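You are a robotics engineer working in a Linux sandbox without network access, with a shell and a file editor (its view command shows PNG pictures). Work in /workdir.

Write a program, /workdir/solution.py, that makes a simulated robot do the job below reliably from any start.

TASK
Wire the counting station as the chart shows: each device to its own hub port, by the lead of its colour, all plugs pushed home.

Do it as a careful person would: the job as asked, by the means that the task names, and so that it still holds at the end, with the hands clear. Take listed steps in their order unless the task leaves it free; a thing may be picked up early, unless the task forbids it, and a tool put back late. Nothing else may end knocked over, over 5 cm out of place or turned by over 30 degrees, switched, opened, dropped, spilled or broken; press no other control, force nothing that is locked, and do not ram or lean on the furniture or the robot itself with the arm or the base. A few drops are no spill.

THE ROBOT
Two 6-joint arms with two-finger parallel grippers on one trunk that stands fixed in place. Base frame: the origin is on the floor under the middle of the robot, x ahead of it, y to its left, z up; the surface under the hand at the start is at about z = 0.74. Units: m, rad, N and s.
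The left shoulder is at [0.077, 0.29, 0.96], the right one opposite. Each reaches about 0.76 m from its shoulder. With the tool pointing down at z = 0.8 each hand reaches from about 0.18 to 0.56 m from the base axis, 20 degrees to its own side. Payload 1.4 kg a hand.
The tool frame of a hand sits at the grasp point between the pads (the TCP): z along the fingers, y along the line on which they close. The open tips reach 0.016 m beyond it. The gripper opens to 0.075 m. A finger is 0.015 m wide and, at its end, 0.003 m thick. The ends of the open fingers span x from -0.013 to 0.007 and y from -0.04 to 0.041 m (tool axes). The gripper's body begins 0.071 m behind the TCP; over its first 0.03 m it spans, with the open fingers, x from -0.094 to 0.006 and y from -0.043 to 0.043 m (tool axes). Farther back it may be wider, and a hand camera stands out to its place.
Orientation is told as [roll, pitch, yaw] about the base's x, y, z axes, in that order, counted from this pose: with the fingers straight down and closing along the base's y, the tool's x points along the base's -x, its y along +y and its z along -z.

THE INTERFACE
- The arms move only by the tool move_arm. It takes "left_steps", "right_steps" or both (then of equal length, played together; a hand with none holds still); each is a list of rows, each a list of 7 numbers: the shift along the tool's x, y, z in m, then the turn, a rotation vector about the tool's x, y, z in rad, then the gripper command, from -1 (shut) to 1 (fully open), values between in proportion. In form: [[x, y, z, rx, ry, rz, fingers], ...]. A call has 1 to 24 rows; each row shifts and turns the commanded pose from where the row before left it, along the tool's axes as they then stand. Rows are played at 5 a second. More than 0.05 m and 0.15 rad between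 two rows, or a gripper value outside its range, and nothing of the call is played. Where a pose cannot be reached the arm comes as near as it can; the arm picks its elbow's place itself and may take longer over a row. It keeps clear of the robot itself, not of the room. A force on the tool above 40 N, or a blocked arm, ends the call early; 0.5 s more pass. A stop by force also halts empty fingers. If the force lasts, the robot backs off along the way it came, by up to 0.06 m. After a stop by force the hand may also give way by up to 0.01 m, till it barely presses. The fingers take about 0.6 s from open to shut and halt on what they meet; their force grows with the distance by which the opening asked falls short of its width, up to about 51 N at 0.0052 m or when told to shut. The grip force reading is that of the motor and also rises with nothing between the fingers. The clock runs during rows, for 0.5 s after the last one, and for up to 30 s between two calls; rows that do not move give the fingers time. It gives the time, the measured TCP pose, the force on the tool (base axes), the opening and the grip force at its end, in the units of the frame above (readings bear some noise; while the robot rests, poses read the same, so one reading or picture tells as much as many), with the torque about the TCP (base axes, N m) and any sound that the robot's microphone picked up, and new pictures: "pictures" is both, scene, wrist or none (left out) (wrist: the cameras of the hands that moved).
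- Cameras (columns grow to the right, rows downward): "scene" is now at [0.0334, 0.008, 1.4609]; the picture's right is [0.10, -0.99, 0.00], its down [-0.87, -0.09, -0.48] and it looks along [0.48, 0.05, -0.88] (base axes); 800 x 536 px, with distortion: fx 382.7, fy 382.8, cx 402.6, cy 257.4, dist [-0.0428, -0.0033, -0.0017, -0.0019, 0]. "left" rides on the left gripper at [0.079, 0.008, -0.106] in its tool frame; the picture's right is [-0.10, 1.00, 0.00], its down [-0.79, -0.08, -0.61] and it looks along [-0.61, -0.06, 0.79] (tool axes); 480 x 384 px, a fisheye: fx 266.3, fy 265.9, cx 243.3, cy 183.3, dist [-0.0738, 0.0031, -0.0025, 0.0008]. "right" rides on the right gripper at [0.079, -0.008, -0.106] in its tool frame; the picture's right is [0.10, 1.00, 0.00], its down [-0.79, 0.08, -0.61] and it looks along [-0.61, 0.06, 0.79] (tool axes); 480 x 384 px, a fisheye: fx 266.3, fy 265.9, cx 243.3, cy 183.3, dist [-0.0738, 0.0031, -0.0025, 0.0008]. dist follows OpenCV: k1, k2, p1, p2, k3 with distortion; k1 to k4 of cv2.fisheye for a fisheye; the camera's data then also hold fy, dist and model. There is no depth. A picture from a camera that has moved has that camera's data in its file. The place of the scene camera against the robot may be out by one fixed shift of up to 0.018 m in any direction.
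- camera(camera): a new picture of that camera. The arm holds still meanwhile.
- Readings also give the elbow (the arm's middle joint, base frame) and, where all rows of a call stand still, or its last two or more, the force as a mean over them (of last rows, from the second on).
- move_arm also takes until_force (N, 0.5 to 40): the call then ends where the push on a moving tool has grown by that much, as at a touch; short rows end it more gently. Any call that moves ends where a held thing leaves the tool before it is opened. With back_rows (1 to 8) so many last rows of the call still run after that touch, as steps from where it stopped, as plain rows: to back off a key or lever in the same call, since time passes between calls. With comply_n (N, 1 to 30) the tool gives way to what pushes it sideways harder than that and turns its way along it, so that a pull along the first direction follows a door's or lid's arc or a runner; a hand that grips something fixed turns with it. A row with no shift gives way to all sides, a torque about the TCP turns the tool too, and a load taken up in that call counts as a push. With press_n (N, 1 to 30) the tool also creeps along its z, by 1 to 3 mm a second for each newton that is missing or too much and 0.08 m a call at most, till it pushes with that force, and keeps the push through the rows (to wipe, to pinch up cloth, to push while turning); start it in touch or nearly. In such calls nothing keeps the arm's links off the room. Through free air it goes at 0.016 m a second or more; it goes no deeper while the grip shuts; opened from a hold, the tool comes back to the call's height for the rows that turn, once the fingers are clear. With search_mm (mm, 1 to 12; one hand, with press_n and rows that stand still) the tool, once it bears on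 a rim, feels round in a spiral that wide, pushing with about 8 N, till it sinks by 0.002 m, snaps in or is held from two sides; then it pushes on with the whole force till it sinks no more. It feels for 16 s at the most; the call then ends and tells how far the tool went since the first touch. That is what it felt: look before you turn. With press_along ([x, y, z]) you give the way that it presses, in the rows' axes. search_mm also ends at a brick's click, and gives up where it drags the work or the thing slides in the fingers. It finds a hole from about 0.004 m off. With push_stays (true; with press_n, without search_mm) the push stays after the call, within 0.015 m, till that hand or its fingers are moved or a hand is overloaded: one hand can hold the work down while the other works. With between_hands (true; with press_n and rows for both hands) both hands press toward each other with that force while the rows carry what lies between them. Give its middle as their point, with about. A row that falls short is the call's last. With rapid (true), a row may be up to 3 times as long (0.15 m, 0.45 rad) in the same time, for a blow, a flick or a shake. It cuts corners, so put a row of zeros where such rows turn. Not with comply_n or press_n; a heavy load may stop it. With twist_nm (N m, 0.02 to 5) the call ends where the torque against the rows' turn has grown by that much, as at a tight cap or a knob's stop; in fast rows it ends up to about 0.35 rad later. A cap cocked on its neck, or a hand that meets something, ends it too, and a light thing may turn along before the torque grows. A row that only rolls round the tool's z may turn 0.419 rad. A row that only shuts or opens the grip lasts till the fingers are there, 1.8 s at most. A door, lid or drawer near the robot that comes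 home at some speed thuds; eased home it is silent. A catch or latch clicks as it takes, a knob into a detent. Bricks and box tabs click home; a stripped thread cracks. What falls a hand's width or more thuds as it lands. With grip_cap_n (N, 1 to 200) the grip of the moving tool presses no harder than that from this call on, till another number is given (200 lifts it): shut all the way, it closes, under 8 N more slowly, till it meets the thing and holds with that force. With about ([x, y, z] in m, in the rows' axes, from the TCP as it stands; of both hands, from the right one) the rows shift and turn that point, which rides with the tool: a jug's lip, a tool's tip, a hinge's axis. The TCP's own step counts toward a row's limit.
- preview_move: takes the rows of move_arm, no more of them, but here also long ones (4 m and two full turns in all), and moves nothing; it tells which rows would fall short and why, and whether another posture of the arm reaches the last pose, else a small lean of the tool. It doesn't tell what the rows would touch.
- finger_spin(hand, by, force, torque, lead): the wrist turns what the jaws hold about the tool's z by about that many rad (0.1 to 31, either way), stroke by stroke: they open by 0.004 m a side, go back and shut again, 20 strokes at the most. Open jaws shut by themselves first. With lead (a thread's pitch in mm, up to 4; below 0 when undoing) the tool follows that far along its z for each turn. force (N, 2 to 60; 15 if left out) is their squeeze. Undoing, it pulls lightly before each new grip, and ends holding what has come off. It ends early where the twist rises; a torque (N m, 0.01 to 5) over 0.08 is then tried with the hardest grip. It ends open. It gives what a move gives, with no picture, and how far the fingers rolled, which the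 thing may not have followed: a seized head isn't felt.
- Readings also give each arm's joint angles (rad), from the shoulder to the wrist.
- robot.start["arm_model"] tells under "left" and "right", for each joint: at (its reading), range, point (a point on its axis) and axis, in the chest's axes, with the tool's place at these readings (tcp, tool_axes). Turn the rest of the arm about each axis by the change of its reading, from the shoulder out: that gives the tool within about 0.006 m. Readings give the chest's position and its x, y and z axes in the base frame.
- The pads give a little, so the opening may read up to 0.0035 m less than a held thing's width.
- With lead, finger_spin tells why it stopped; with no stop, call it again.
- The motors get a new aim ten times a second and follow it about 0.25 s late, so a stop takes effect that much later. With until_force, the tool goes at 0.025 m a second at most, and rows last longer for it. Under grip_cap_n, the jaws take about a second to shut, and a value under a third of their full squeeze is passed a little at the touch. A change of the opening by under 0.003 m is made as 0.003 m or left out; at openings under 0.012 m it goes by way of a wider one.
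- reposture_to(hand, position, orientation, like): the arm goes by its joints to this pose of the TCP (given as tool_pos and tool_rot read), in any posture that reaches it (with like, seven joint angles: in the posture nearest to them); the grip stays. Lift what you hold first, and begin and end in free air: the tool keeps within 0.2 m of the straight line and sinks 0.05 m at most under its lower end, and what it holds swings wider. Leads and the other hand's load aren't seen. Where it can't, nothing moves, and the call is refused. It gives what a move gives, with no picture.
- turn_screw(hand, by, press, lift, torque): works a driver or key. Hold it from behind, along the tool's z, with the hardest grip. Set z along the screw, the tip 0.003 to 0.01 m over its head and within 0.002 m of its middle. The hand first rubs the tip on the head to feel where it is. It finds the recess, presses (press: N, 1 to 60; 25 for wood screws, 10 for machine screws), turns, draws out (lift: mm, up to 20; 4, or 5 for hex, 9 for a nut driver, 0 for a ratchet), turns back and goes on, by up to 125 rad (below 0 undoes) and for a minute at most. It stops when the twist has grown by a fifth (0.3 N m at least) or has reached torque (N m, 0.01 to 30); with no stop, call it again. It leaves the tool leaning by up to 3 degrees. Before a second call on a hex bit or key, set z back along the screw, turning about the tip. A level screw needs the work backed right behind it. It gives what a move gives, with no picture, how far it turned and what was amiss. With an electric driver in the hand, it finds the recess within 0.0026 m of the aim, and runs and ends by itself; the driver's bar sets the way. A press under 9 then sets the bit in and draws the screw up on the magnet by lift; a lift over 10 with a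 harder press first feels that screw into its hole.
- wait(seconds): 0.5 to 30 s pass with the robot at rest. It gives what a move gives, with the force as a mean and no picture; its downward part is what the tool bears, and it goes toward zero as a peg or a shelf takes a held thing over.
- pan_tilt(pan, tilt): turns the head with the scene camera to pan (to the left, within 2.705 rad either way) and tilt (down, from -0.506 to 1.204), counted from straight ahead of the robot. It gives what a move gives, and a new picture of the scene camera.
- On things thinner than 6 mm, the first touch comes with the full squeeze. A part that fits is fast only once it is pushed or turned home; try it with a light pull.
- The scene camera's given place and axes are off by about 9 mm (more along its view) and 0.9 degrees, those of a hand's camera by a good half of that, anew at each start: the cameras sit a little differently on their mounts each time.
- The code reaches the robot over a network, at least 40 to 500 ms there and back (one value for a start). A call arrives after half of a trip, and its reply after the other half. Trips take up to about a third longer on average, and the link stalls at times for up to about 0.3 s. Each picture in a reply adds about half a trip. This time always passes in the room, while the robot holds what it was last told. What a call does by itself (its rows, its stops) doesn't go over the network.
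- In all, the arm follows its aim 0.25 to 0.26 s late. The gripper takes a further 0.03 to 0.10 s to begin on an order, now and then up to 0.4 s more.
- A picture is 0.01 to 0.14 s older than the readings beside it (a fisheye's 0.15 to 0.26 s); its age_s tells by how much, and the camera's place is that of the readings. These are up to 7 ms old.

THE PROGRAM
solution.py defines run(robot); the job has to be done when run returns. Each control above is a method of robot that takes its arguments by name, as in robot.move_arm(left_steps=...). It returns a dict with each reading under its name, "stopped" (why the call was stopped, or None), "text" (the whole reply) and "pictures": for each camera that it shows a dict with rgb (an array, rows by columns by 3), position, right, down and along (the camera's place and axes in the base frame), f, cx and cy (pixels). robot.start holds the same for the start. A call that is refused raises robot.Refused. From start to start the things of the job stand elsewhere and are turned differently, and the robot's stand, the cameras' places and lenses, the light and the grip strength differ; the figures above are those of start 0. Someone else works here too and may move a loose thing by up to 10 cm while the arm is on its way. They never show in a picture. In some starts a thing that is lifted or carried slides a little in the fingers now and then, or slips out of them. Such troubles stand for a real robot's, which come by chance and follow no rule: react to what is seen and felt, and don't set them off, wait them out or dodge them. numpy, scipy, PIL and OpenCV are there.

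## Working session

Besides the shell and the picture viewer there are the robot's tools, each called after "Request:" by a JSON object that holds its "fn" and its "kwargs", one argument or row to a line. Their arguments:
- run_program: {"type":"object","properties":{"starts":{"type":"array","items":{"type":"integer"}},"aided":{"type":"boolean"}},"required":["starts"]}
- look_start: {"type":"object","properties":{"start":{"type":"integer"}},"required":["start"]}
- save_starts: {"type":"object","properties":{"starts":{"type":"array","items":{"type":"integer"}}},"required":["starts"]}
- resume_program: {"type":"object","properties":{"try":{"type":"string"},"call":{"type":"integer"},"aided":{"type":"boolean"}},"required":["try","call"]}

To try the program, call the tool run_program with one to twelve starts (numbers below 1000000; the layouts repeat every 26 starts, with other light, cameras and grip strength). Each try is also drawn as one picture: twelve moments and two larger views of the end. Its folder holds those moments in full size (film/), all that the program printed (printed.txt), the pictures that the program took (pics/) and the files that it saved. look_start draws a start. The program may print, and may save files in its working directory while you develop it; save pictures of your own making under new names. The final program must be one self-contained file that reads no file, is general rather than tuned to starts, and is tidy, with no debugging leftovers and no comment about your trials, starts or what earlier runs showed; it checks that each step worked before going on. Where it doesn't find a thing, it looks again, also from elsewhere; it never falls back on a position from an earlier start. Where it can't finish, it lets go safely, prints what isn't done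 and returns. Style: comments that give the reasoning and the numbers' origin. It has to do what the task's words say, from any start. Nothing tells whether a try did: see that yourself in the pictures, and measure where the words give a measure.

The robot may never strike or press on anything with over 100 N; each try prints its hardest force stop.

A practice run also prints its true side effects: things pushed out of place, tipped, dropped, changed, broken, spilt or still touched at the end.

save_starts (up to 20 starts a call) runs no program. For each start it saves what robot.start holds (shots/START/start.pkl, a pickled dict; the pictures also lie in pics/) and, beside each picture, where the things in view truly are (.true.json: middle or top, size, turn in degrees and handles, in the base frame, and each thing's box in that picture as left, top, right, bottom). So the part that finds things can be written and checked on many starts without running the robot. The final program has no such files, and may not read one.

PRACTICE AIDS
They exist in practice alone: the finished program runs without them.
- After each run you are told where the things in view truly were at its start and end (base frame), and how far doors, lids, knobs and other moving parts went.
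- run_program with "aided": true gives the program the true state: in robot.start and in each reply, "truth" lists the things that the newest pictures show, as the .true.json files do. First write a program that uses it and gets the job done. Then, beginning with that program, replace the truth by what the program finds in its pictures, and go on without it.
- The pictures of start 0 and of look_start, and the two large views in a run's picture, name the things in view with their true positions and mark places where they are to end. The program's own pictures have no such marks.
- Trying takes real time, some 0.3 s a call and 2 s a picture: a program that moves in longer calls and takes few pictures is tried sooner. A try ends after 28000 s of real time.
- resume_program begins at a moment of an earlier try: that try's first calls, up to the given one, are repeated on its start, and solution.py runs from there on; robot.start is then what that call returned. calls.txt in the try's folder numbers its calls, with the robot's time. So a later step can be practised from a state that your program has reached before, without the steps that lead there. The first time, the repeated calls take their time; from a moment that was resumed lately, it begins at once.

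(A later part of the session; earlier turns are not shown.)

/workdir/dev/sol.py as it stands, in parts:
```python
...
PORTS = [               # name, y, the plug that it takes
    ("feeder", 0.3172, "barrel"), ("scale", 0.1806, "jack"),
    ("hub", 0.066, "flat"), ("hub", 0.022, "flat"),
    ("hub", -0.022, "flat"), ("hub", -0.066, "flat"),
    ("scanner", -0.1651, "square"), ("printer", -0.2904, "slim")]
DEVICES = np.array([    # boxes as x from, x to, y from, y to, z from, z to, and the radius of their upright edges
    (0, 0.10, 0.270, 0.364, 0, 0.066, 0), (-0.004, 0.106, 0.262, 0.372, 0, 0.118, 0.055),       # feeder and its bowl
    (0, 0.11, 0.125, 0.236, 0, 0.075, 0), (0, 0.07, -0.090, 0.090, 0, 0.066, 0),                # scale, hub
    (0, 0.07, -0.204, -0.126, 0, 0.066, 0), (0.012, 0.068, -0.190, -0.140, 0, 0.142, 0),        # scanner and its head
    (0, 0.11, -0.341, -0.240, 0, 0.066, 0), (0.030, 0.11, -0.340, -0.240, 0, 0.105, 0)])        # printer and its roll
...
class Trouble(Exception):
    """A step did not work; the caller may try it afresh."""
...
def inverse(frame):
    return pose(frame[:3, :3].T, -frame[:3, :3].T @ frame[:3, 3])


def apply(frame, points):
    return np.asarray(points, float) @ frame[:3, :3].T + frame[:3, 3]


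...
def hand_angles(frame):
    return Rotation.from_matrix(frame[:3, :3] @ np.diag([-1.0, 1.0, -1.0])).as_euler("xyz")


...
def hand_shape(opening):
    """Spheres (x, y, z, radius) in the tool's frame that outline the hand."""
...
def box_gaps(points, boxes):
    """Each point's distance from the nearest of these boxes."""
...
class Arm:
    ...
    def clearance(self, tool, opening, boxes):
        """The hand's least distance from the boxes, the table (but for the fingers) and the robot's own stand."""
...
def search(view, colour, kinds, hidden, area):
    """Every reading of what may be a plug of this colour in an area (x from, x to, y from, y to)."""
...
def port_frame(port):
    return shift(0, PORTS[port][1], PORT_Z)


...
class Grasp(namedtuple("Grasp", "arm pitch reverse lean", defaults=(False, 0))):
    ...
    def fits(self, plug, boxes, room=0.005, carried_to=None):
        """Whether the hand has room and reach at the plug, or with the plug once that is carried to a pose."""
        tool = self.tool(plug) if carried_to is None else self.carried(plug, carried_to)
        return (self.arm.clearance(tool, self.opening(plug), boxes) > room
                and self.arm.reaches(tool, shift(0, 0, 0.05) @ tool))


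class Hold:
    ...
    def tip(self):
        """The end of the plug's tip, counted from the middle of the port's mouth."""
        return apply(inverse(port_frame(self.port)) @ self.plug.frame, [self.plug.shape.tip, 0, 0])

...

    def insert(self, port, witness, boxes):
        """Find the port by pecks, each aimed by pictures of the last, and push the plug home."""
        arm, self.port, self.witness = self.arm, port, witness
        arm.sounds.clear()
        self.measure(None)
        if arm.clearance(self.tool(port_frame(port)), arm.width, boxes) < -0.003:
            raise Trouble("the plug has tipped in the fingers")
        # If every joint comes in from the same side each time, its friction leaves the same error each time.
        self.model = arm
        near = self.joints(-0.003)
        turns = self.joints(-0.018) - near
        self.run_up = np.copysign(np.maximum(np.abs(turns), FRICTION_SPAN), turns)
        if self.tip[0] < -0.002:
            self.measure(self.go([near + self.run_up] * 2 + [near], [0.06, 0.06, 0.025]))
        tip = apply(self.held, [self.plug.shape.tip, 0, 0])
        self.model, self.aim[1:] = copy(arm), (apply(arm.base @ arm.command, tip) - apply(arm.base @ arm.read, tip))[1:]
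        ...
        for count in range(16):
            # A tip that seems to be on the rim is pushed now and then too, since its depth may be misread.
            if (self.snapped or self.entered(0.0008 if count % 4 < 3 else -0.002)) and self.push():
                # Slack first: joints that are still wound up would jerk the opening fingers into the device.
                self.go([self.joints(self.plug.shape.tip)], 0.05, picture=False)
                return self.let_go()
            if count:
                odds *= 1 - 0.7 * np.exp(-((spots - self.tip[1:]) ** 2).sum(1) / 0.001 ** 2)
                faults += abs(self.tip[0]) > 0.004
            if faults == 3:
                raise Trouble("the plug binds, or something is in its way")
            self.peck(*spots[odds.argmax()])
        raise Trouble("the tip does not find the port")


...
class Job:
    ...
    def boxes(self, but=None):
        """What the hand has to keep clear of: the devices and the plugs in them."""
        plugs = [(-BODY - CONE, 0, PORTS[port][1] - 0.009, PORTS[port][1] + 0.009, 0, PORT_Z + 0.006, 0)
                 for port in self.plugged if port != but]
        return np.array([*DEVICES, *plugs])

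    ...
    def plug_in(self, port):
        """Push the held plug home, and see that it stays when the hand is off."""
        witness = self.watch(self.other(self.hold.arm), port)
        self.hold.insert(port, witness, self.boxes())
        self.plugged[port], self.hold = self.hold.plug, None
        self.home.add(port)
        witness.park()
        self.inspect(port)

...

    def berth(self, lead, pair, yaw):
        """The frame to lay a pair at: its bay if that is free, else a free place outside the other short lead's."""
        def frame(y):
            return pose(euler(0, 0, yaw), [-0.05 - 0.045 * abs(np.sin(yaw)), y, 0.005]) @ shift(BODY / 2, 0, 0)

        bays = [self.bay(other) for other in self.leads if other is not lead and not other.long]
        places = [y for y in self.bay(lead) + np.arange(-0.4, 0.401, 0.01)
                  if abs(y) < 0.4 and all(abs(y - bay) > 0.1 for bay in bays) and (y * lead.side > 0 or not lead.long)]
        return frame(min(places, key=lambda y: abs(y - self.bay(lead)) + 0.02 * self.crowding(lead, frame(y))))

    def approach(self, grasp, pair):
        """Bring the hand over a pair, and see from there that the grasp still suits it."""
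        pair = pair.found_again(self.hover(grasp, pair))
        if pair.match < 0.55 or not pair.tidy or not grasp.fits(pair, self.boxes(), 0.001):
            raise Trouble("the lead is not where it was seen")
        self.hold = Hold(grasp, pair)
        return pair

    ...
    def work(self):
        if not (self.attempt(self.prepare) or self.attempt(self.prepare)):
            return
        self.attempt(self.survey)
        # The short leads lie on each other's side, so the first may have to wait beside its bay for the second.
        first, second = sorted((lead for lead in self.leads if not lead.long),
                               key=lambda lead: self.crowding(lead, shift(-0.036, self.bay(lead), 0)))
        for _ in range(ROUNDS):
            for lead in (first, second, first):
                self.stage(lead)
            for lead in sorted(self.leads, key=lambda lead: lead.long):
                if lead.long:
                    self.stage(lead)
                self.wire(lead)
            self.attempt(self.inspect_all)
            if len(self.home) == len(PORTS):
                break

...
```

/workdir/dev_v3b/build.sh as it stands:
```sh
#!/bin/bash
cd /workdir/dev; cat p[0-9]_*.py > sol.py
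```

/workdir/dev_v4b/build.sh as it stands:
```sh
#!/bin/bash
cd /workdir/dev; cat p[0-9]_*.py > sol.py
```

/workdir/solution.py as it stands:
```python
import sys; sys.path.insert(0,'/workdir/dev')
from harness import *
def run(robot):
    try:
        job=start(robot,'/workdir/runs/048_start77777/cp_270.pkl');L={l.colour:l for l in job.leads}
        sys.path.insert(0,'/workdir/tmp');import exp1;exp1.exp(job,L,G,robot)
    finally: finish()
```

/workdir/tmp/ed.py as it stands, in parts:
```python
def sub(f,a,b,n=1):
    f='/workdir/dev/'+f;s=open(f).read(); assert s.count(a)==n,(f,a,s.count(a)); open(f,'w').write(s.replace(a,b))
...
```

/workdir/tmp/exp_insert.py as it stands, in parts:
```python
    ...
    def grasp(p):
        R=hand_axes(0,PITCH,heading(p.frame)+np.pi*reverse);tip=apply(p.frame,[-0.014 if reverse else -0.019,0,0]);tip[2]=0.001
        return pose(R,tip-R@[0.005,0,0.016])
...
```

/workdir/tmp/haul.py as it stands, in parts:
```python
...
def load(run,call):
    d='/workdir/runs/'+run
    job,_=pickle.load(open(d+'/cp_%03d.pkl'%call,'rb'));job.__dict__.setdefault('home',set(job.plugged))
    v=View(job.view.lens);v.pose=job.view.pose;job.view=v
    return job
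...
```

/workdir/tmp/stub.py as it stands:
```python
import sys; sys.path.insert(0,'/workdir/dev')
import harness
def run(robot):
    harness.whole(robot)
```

View /workdir/tmp/a.png

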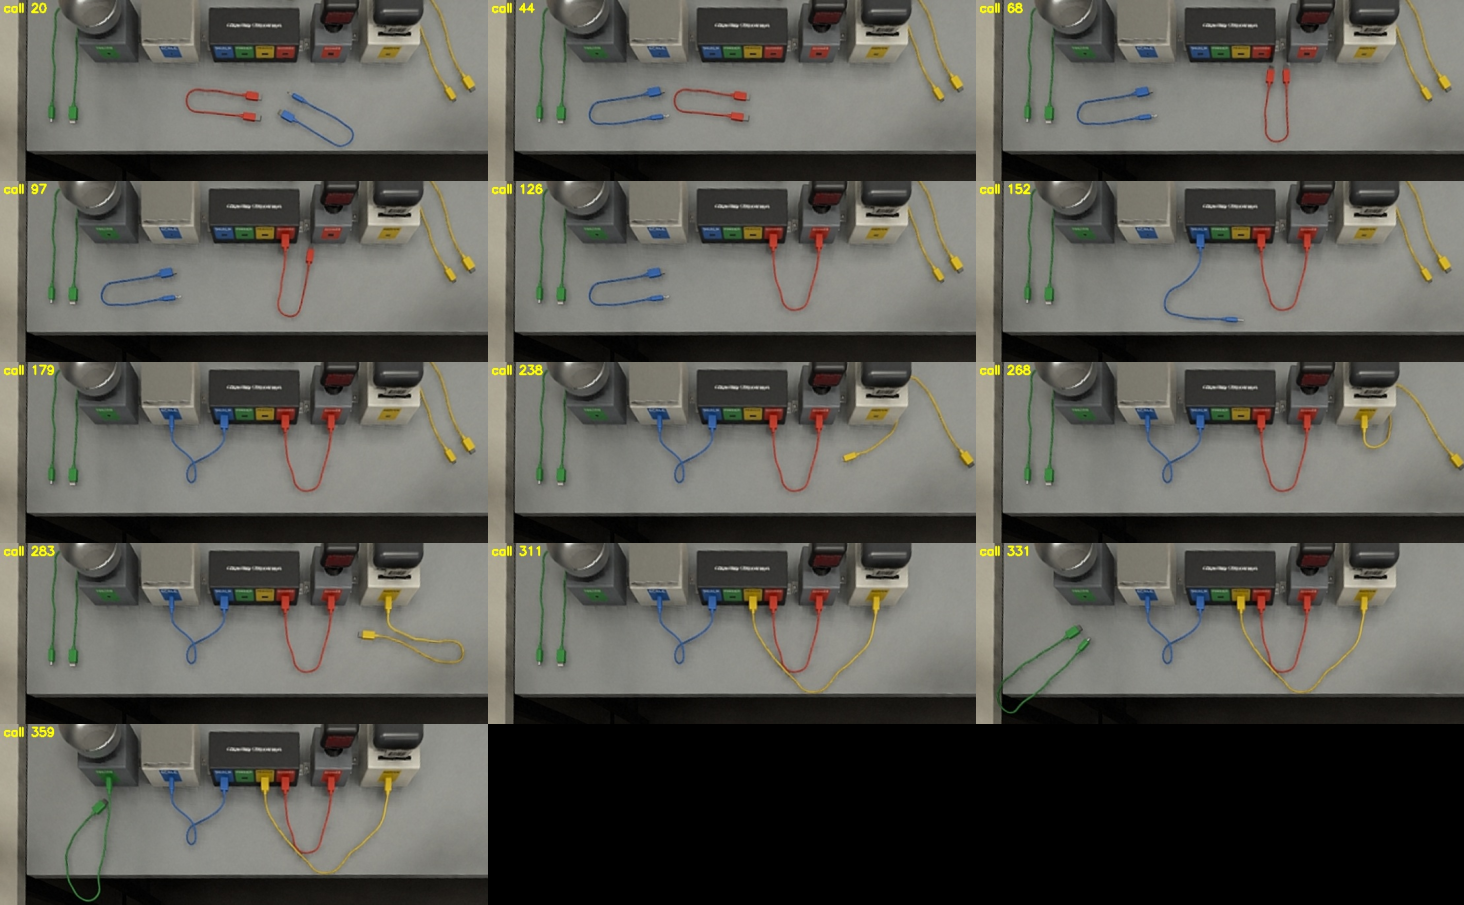

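```bash
cd /workdir; cat > tmp/t8.py <<'EOF'
import glob,re,sys
for f in sorted(sum([glob.glob('/workdir/runs/%s_*/log.txt'%r) for r in sys.argv[1:]],[])):
    L=open(f).read().split('\n');last={}
    for l in L:
        m=re.search(r'sees radi (\w+) (.*)',l)
        if m: last[m[1]]=re.findall(r'(\w+)\S*\(([^)]*)\)',m[2])
        if 'took' in l and 'pair' not in l:
            print(f.split('/')[-2],' | '.join(c+' '+' '.join(p for k,p in last.get(c,[])) for c in('red','blue')));break
EOF
python3 tmp/t8.py 040 041 043 044 047 048
```

```text
040_start13 red  -45, -94,  -7  -42,-123,   6 | blue  -37,  42,  -7  -38,   8,   5
040_start14 red  -38, -87,  -3  -39,-123,   8 | blue  -32,  52,  -2  -39, -18, -13
040_start18 red  -42, -90,  -6  -39,-122,   9 | blue  -31,  44,  -0  -38,   0,   1
040_start19 red  -42, -89,  -7  -39,-120,   7 | blue  -28,  45,  -2  -29,   7,   2
040_start22 red  -33, -89,  -6  -30,-134,  -2 | blue  -31,  37,  -1  -41,  -5,   5
040_start25 red  -43, -80,  -8  -41,-112,   8 | blue  -34,  58,  -1  -40,   7,  -2
041_start15 red  -37, -74,  -4  -37,-110,   5 | blue  -31,  54,  -2  -31,  16,   7
041_start16 red  -60, -78,  21  -46,-111,  29 | blue  -34,  54,  -5  -34,  15,   5
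041_start17 red  -37, -80,  -3  -35,-114,   5 | blue  -34,  49,  -2  -48, -16, -12
041_start33 red  -33, -89,  -5  -33,-125,   5 | blue  -32,  55,  -0  -34,  13,   7
041_start36 red  -64, -75,  21  -41,-113,  25 | blue  -39,  52,   4  -29,   4,  -5
041_start37 red  -40, -89,  -7  -38,-121,   8 | blue  -35,  57,   0  -47,  13,   5
043_start20 red  -34, -87,  -7  -35,-124,   3 | blue  -32,  44,  -5  -32,  11,   9
043_start21 red  -36, -87,  -2  -36,-124,   5 | blue  -33,  59,  -0  -47,  14,   5
043_start23 red  -38, -88,  -5  -35,-123,   6 | blue  -31,  48,  -0  -43, -20, -11
043_start24 red  -50, -89,  -4  -51,-140,  -9 | blue  -31,  33,  -2  -40, -10,   2
043_start55 red  -31, -76,  -3  -31,-111,   6 | blue  -33,  54,   0  -49,  12,   7
043_start60 red  -46, -87,  -6  -45,-127,  -3 | blue  -32,  55,  -2  -41,   6,  -3
043_start61 red  -36, -90,  -7  -34,-121,   8 | blue  -33,  34,  -4  -37,  -4,   5
043_start64 red  -36, -84,  -6  -36,-120,   2 | blue  -31,  54,  -5  -31,  17,   5
044_start14 red  -39, -90,  -7  -39,-124,   6 | blue  -31,  57,   0  -36,  13,   4
044_start15 red  -38, -76,  -5  -38,-110,   6 | blue  -29,  54,  -1  -41,   6,  -0
044_start36 red  -60, -83,  16  -47,-116,  26 | blue  -40,  55,   4  -30,   9,  -1
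044_start55 red  -32, -74,  -2  -30,-107,   9 | blue  -33,  57,  -1  -40,  13,   2
044_start79 red  -36, -87,  -7  -36,-124,   2 | blue  -34,  59,  -2  -47,  13,   0
044_start80 red  -40, -88,  -4  -40,-125,   6 | blue  -32,  41, -10  -32,   7,   0
044_start82 red  -33, -88,  -7  -34,-122,   7 | blue  -30,  45,  -1  -31,   8,   0
044_start83 red  -38, -92,  -7  -36,-125,   6 | blue  -31,  52,  -5  -33,  17,   6
047_start105 red  -45, -94,  -6  -42,-125,   7 | blue  -33,  51,  -2  -33,  17,   7
047_start106 red  -42, -93,  -7  -39,-124,   6 | blue  -40,  40,  -7  -39,   6,   6
047_start109 red  -24, -88,  -7  -22,-121,   7 | blue  -33,  51,  -2  -33,  14,   5
047_start110 red  -23, -85,  -6  -22,-118,   7 | blue  -36,  29,  -7  -47,  -5,   5
047_start112 red  -35, -91,  -5  -36,-126,   6 | blue  -35,  41,  -5  -36,   8,   2
047_start113 red  -41, -94,  -7  -39,-126,   3 | blue  -31,  32,  -6  -31,  -3,   5
047_start114 red  -56, -86,  15  -43,-120,  24 | blue  -28,  49,  -1  -31,  10,  -0
047_start115 red  -36,-108, -73 | blue  -31,  52,  -0  -42,  10,   4
047_start116 red  -41, -92,  -8  -38,-123,   8 | blue  -31,  52,  -5  -44,  14,   5
047_start117 red  -37, -91,  -8  -35,-124,   6 | blue  -39,  42,  -6  -39,   9,   4
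047_start118 red  -43, -95,  -6  -41,-129,   5 | blue  -48,  65,  15  -28,  17,  16
047_start119 red  -34, -81,  -7  -34,-113,   6 | blue  -32,  51,  -5  -45,  14,   4
048_start120 red  -60, -82,  17  -46,-114,  27 | blue  -30,  55,  -1  -43,  10,   1
048_start121 red -109,-221,  72  -47,-235,  64 | blue  -31,  50,  -5  -30,  13,   5
048_start122 red  -37, -85,  -3  -36,-122,   7 | blue  -30,  43,  -2  -43,  -2,  -1
048_start123 red  -42, -89,  -6  -39,-121,   8 | blue  -39,  54,   4  -30,   7,  -2
048_start124 red  -33, -88,  -7  -34,-124,   0 | blue  -69, 202, -77 -126, 197, -83
048_start125 red  -35, -90,  -7  -33,-126,   3 | blue  -32,  52,  -3  -32,  16,   6
048_start431210 red  -43, -92,  -8  -40,-122,   6 | blue  -33,  52,  -2  -45,  14,   7
048_start5022 red  -42, -90,  -8  -40,-122,   7 | blue  -29,  42,  -3  -30,   5,  -0
048_start5023 red  -45, -89,  -5  -42,-123,   6 | blue  -34,  52,  -6  -33,  14,   3
048_start5024 red  -44, -76,   1  -34,-123,   3 | blue  -40,  41,  -8  -40,  11,   4
048_start77777 red  -30,-282,  -7  -30,-316,   5 | blue  -58,-213, -53 -104,-230, -50
048_start900001 red  -29, -84,  -0  -25,-116,   8 | blue  -35,  53,  -1  -42,  16,   6
```

```bash
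cd /workdir; cat tmp/t7.py; cat > tmp/t9.py <<'EOF'
import glob,sys,pickle
sys.path.insert(0,'/workdir/dev')
from sol import *
rows=[]
for f in sorted(sum([glob.glob('/workdir/runs/%s_*/rec.pkl'%r) for r in sys.argv[1:]],[])):
    R=[r for r in pickle.load(open(f,'rb')) if 'plug' in r]
    groups=[]
    for r in R:
        if groups and groups[-1][-1]['port']==r['port'] and r['call']-groups[-1][-1]['call']<8: groups[-1].append(r)
        else: groups.append([r])
    for g in groups:
        out=[]
        for r in (g[0],g[min(1,len(g)-1)],g[-1]):
            held=inverse(r['holder'])@r['plug'][2]
            tool=port_frame(r['port'])@inverse(held)
            sh=hand_shape(r['width']);p=apply(tool,sh[:,:3])
            gap=(box_gaps(p,np.array(DEVICES))-sh[:,3]).min()
            low=p[p[:,2]<[d for d in DEVICES if d[2]<PORTS[r['port']][1]<d[3]][0][5]]
            out.append((gap*1000,-low[:,0].max()*1000,np.degrees(hand_angles(tool))[1]))
        rows.append((out[-1][1],f.split('/')[-2],g[0]['call'],g[0]['port'],g[0]['plug'][1],len(g),np.round(out,1).tolist()))
rows.sort()
for r in rows[:25]: print(*r[1:])
print(len(rows));print()
for r in sorted(rows,key=lambda r:-r[5])[:12]: print(*r[1:])
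EOF
python3 tmp/t9.py 040 041 043 044 047 048; grep -n "DEVICES = " -A14 dev/p1_base.py
```

```text
import re,glob,sys,numpy as np
for f in sorted(sum([glob.glob('runs/%s_*/log.txt'%r) for r in sys.argv[1:]],[])):
    print(f);cur=None;out=[]
    for l in open(f):
        m=re.search(r'took (\w+) pitch (\(.*?\)) (\w+) (\w+).*held \[(.*?)\] \[(.*?)\] end in plug \[(.*?)\]',l)
        if m and m[4]!='pair':
            e=np.array(m[7].split(),float);cur=dict(call=l.split()[0],kind=m[4],col=m[3],e=e[::2],p=float(m[6].split()[1]),t=[],push=[],snap=0);out.append(cur)
        m=re.search(r'tip (\w+) \[(.*?)\] rpy \[(.*?)\] m(\S+) end \[(.*?)\] p(\S+) ',l)
        if m and cur: cur['t'].append((np.array(m[2].split(),float),float(m[4]),np.array(m[5].split(),float),float(m[6])))
        m=re.search(r'push \w+ (\d+)',l)
        if m and cur: cur['push'].append(int(m[1]))
        if 'snap' in l and cur: cur['snap']=1
    for c in out:
        if not c['t']: continue
        t=c['t'];d=lambda k:'(%4.1f %4.1f %5.1f m%.2f)'%(*(t[k][2]-c['e']),t[k][3]-c['p'],t[k][1])
        print('  ',c['call'],'%-6s %-6s'%(c['col'],c['kind']),'n%2d'%len(t),d(0),d(min(1,len(t)-1)),d(min(2,len(t)-1)),d(-1),'snap' if c['snap'] else '----',c['push'][-6:])
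048_start77777 183 1 jack 4 [[0.0, -1.9, -27.8], [0.0, -2.0, -27.0], [0.0, -2.6, -26.1]]
048_start5022 276 4 flat 34 [[2.5, 2.5, -30.6], [0.0, -2.5, -24.5], [0.0, -2.1, -26.8]]
047_start110 199 1 jack 4 [[4.6, 4.6, -32.9], [5.2, 5.2, -34.1], [4.5, 4.5, -33.0]]
047_start117 322 4 flat 5 [[1.2, 1.2, -27.4], [2.3, 5.3, -28.5], [2.4, 5.4, -28.7]]
048_start124 252 7 slim 4 [[6.8, 8.8, -32.4], [5.6, 5.6, -29.8], [5.5, 5.5, -29.5]]
048_start124 163 1 jack 4 [[7.6, 7.6, -40.6], [7.0, 7.0, -39.6], [6.8, 6.8, -39.3]]
044_start36 188 1 jack 4 [[6.7, 6.7, -37.6], [6.4, 6.4, -37.4], [7.1, 7.1, -38.4]]
044_start14 348 3 flat 4 [[6.5, 6.5, -45.4], [7.5, 7.5, -44.6], [7.5, 7.5, -44.7]]
048_start900001 383 3 flat 4 [[9.2, 9.2, -41.6], [8.1, 8.1, -39.5], [8.3, 8.3, -39.6]]
048_start122 201 1 jack 5 [[8.7, 8.7, -39.9], [8.1, 8.1, -39.7], [8.3, 8.3, -39.7]]
044_start55 388 3 flat 6 [[7.5, 7.5, -39.6], [8.5, 8.5, -40.4], [8.5, 8.5, -40.2]]
048_start120 171 1 jack 4 [[9.2, 9.2, -40.1], [9.2, 9.2, -39.4], [8.6, 8.6, -38.5]]
047_start116 373 3 flat 8 [[8.6, 8.6, -45.0], [8.5, 8.5, -44.4], [8.6, 8.6, -45.7]]
048_start5022 390 4 flat 4 [[9.3, 9.3, -42.0], [8.1, 8.9, -40.4], [7.2, 8.6, -38.9]]
044_start15 108 6 square 5 [[8.2, 8.2, -40.0], [9.3, 9.3, -41.8], [8.7, 8.7, -40.2]]
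047_start110 393 3 flat 4 [[7.7, 7.7, -42.8], [8.7, 8.7, -42.9], [8.7, 8.7, -42.2]]
048_start123 388 3 flat 5 [[7.7, 7.7, -41.4], [8.0, 8.0, -41.0], [8.6, 8.8, -41.9]]
041_start17 208 1 jack 4 [[7.3, 9.0, -38.3], [7.0, 8.7, -38.4], [7.3, 8.9, -38.7]]
044_start83 77 5 flat 4 [[9.1, 9.1, -39.3], [9.0, 9.0, -38.8], [8.9, 8.9, -38.8]]
044_start82 392 3 flat 4 [[8.8, 8.8, -42.9], [9.0, 9.0, -43.7], [9.0, 9.0, -43.7]]
044_start55 289 4 flat 4 [[7.9, 7.9, -39.1], [8.6, 8.6, -39.8], [9.1, 9.1, -40.5]]
047_start115 139 6 square 5 [[8.7, 8.7, -39.6], [9.1, 9.1, -40.1], [9.1, 9.1, -40.0]]
048_start5024 281 4 flat 4 [[8.0, 8.0, -39.7], [9.0, 9.0, -39.9], [9.1, 9.1, -40.0]]
048_start5023 397 3 flat 4 [[10.5, 10.7, -42.1], [9.2, 9.2, -40.9], [9.2, 9.2, -40.7]]
047_start117 403 3 flat 9 [[8.7, 8.7, -44.4], [9.3, 9.3, -44.3], [9.2, 9.2, -42.7]]
420

048_start5022 276 4 flat 34 [[2.5, 2.5, -30.6], [0.0, -2.5, -24.5], [0.0, -2.1, -26.8]]
040_start14 239 7 slim 23 [[12.3, 13.5, -39.9], [12.3, 12.9, -41.2], [13.5, 13.5, -47.0]]
040_start14 304 7 slim 22 [[11.4, 11.4, -42.1], [12.1, 12.3, -41.8], [13.0, 13.0, -48.1]]
047_start118 82 5 flat 18 [[0.0, -2.4, -19.5], [0.0, -2.4, -19.5], [8.7, 10.3, -38.9]]
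048_start5023 77 5 flat 15 [[9.4, 9.6, -41.9], [9.8, 10.6, -40.9], [10.9, 10.9, -43.4]]
044_start55 338 0 barrel 14 [[7.2, 12.3, -43.4], [6.8, 13.5, -42.2], [10.2, 13.9, -46.3]]
043_start23 376 3 flat 13 [[9.9, 9.9, -43.0], [11.4, 11.4, -46.0], [11.3, 11.3, -43.3]]
041_start33 266 4 flat 13 [[13.0, 13.0, -40.8], [13.3, 13.3, -40.6], [14.1, 14.1, -41.1]]
040_start18 307 7 slim 12 [[11.2, 11.9, -40.8], [10.5, 11.3, -40.9], [10.6, 11.5, -40.5]]
048_start122 105 5 flat 10 [[9.5, 9.9, -41.6], [9.6, 10.0, -41.6], [10.1, 10.1, -42.5]]
041_start15 209 7 slim 10 [[12.3, 12.5, -41.8], [13.3, 13.4, -41.9], [14.0, 14.0, -44.1]]
047_start117 403 3 flat 9 [[8.7, 8.7, -44.4], [9.3, 9.3, -44.3], [9.2, 9.2, -42.7]]
37:DEVICES = np.array([    # boxes as x from, x to, y from, y to, z from, z to, and the radius of their upright edges
38-    (0, 0.10, 0.270, 0.364, 0, 0.066, 0), (-0.004, 0.106, 0.262, 0.372, 0, 0.118, 0.055),       # feeder and its bowl
39-    (0, 0.11, 0.125, 0.236, 0, 0.075, 0), (0, 0.07, -0.090, 0.090, 0, 0.066, 0),                # scale, hub
40-    (0, 0.07, -0.204, -0.126, 0, 0.066, 0), (0.012, 0.068, -0.190, -0.140, 0, 0.142, 0),        # scanner and its head
41-    (0, 0.11, -0.341, -0.240, 0, 0.066, 0), (0.030, 0.11, -0.340, -0.240, 0, 0.105, 0)])        # printer and its roll
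42-COLOURS = {             # hue from, hue to, least saturation (about half of a plug's own; the table has under 0.1)
43-    "red": (-28, 20, 0.36), "yellow": (33, 72, 0.40), "green": (88, 168, 0.27), "blue": (192, 255, 0.33)}
44-
45-
46-class Trouble(Exception):
47-    """A step did not work; the caller may try it afresh."""
48-
49-
50-# ---------------------------------------------------------------------------
51-# Poses: 4 x 4 matrices. A twist is a shift followed by a rotation vector.
```

```bash
cd /workdir; cat tmp/ed.py; cp -r dev dev_bak_1330; python3 - <<'EOF'
import sys; sys.path.insert(0,'/workdir/tmp')
from ed import *
sub(H,'''    def insert(self, port, witness, boxes):''','''    def insert(self, port, witness):''')
sub(H,'''        if arm.clearance(self.tool(port_frame(port)), arm.width, boxes) < -0.003:
            raise Trouble("the plug has tipped in the fingers")
''','')
sub(H,'''                faults += abs(self.tip[0]) > 0.004
''','''                faults += abs(self.tip[0]) > 0.004
                if arm.clearance(self.tool(port_frame(port)), arm.width, DEVICES) < 0.001:
                    raise Trouble("the plug has tipped in the fingers, which now reach the device before it is home")
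''')
sub(J,'self.hold.insert(port, witness, self.boxes())','self.hold.insert(port, witness)')
sub(J,'''        if pair.match < 0.55 or not pair.tidy or not grasp.fits(pair, self.boxes(), 0.001):
            raise Trouble("the lead is not where it was seen")
''','''        if pair.match < 0.55 or not pair.tidy:
            raise Trouble("the lead is not as it was seen")
        if not grasp.fits(pair, self.boxes(), 0.001):
            self.failed.add(grasp)
            raise Trouble("from close by, the grasp does not suit the lead")
''')
sub(J,'''    def berth(self, lead, pair, yaw):''','''    def covering(self, lead):
        """How much of other leads lies between this one's ports. A plug there would be lifted through its loop."""
        low, high = sorted(PORTS[port][1] for port in lead.ports)
        return sum(np.count_nonzero((low - 0.02 < other.cells[:, 1]) & (other.cells[:, 1] < high + 0.02))
                   for other in self.leads if other is not lead)

    def berth(self, lead, pair, yaw):''')
sub(J,'''            for lead in sorted(self.leads, key=lambda lead: lead.long):
''','''            for lead in sorted(self.leads, key=lambda lead: np.inf if lead.long else self.covering(lead)):
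''')
EOF
bash dev/build.sh; awk 'length>120' dev/sol.py; python3 -c "import sys;sys.path.insert(0,'dev');import sol"; sed -n 1,45p dev/sol.py
```

```text
def sub(f,a,b,n=1):
    f='/workdir/dev/'+f;s=open(f).read(); assert s.count(a)==n,(f,a,s.count(a)); open(f,'w').write(s.replace(a,b))
def between(f,a,b,new):
    f='/workdir/dev/'+f;s=open(f).read(); i=s.index(a); j=s.index(b,i+1) if b else len(s); open(f,'w').write(s[:i]+new+s[j:])
A,P,H,J,B='p2_arm.py','p3_plug.py','p4_hold.py','p5_job.py','p1_base.py'
"""Wires the counting station: four leads, each from a device to its own hub port.

The chart gives every device a colour, which its lead and the labels round its two ports repeat. The labels
therefore tell which plug goes where. They also serve as marks: against them each hand camera measures where
its soft arm truly is.

Each lead is first carried by both plugs to a free place before its ports. Then one hand takes a plug, the other
watches from the side, and short pecks find the port. A plug counts as home once it has snapped in and is seen
flush with the hand off. Every step starts from a new picture, so a lead that was moved or has slipped is simply
found and taken again.
"""
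from collections import namedtuple
from copy import copy
from itertools import permutations, product

import cv2
import numpy as np
from scipy.ndimage import map_coordinates
from scipy.spatial import cKDTree
from scipy.spatial.transform import Rotation

# ---------------------------------------------------------------------------
# The station. Its frame lies on the table under the middle of the hub's front:
# x runs into the devices, y to the left, z up. The devices are bolted down with
# their fronts in one plane. Sizes are measured from rectified hand pictures.
# ---------------------------------------------------------------------------
TABLE_Z = 0.74
LABEL_SIZE = (0.0397, 0.0408)   # each port sits in a label of its lead's colour
LABEL_DEPTH = 0.0005    # a label's thickness; from above, its upper edge is seen at the back
LABEL_Z = 0.040         # height of a label's middle
PORT_Z = 0.034          # height of a port's middle
PORTS = [               # name, y, the plug that it takes
    ("feeder", 0.3172, "barrel"), ("scale", 0.1806, "jack"),
    ("hub", 0.066, "flat"), ("hub", 0.022, "flat"),
    ("hub", -0.022, "flat"), ("hub", -0.066, "flat"),
    ("scanner", -0.1651, "square"), ("printer", -0.2904, "slim")]
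DEVICES = np.array([    # boxes as x from, x to, y from, y to, z from, z to, and the radius of their upright edges
    (0, 0.10, 0.270, 0.364, 0, 0.066, 0), (-0.004, 0.106, 0.262, 0.372, 0, 0.118, 0.055),       # feeder and its bowl
    (0, 0.11, 0.125, 0.236, 0, 0.075, 0), (0, 0.07, -0.090, 0.090, 0, 0.066, 0),                # scale, hub
    (0, 0.07, -0.204, -0.126, 0, 0.066, 0), (0.012, 0.068, -0.190, -0.140, 0, 0.142, 0),        # scanner and its head
    (0, 0.11, -0.341, -0.240, 0, 0.066, 0), (0.030, 0.11, -0.340, -0.240, 0, 0.105, 0)])        # printer and its roll
COLOURS = {             # hue from, hue to, least saturation (about half of a plug's own; the table has under 0.1)
    "red": (-28, 20, 0.36), "yellow": (33, 72, 0.40), "green": (88, 168, 0.27), "blue": (192, 255, 0.33)}
```

```bash
cd /workdir; cp tmp/stub.py solution.py
```

```text
(no output)
```

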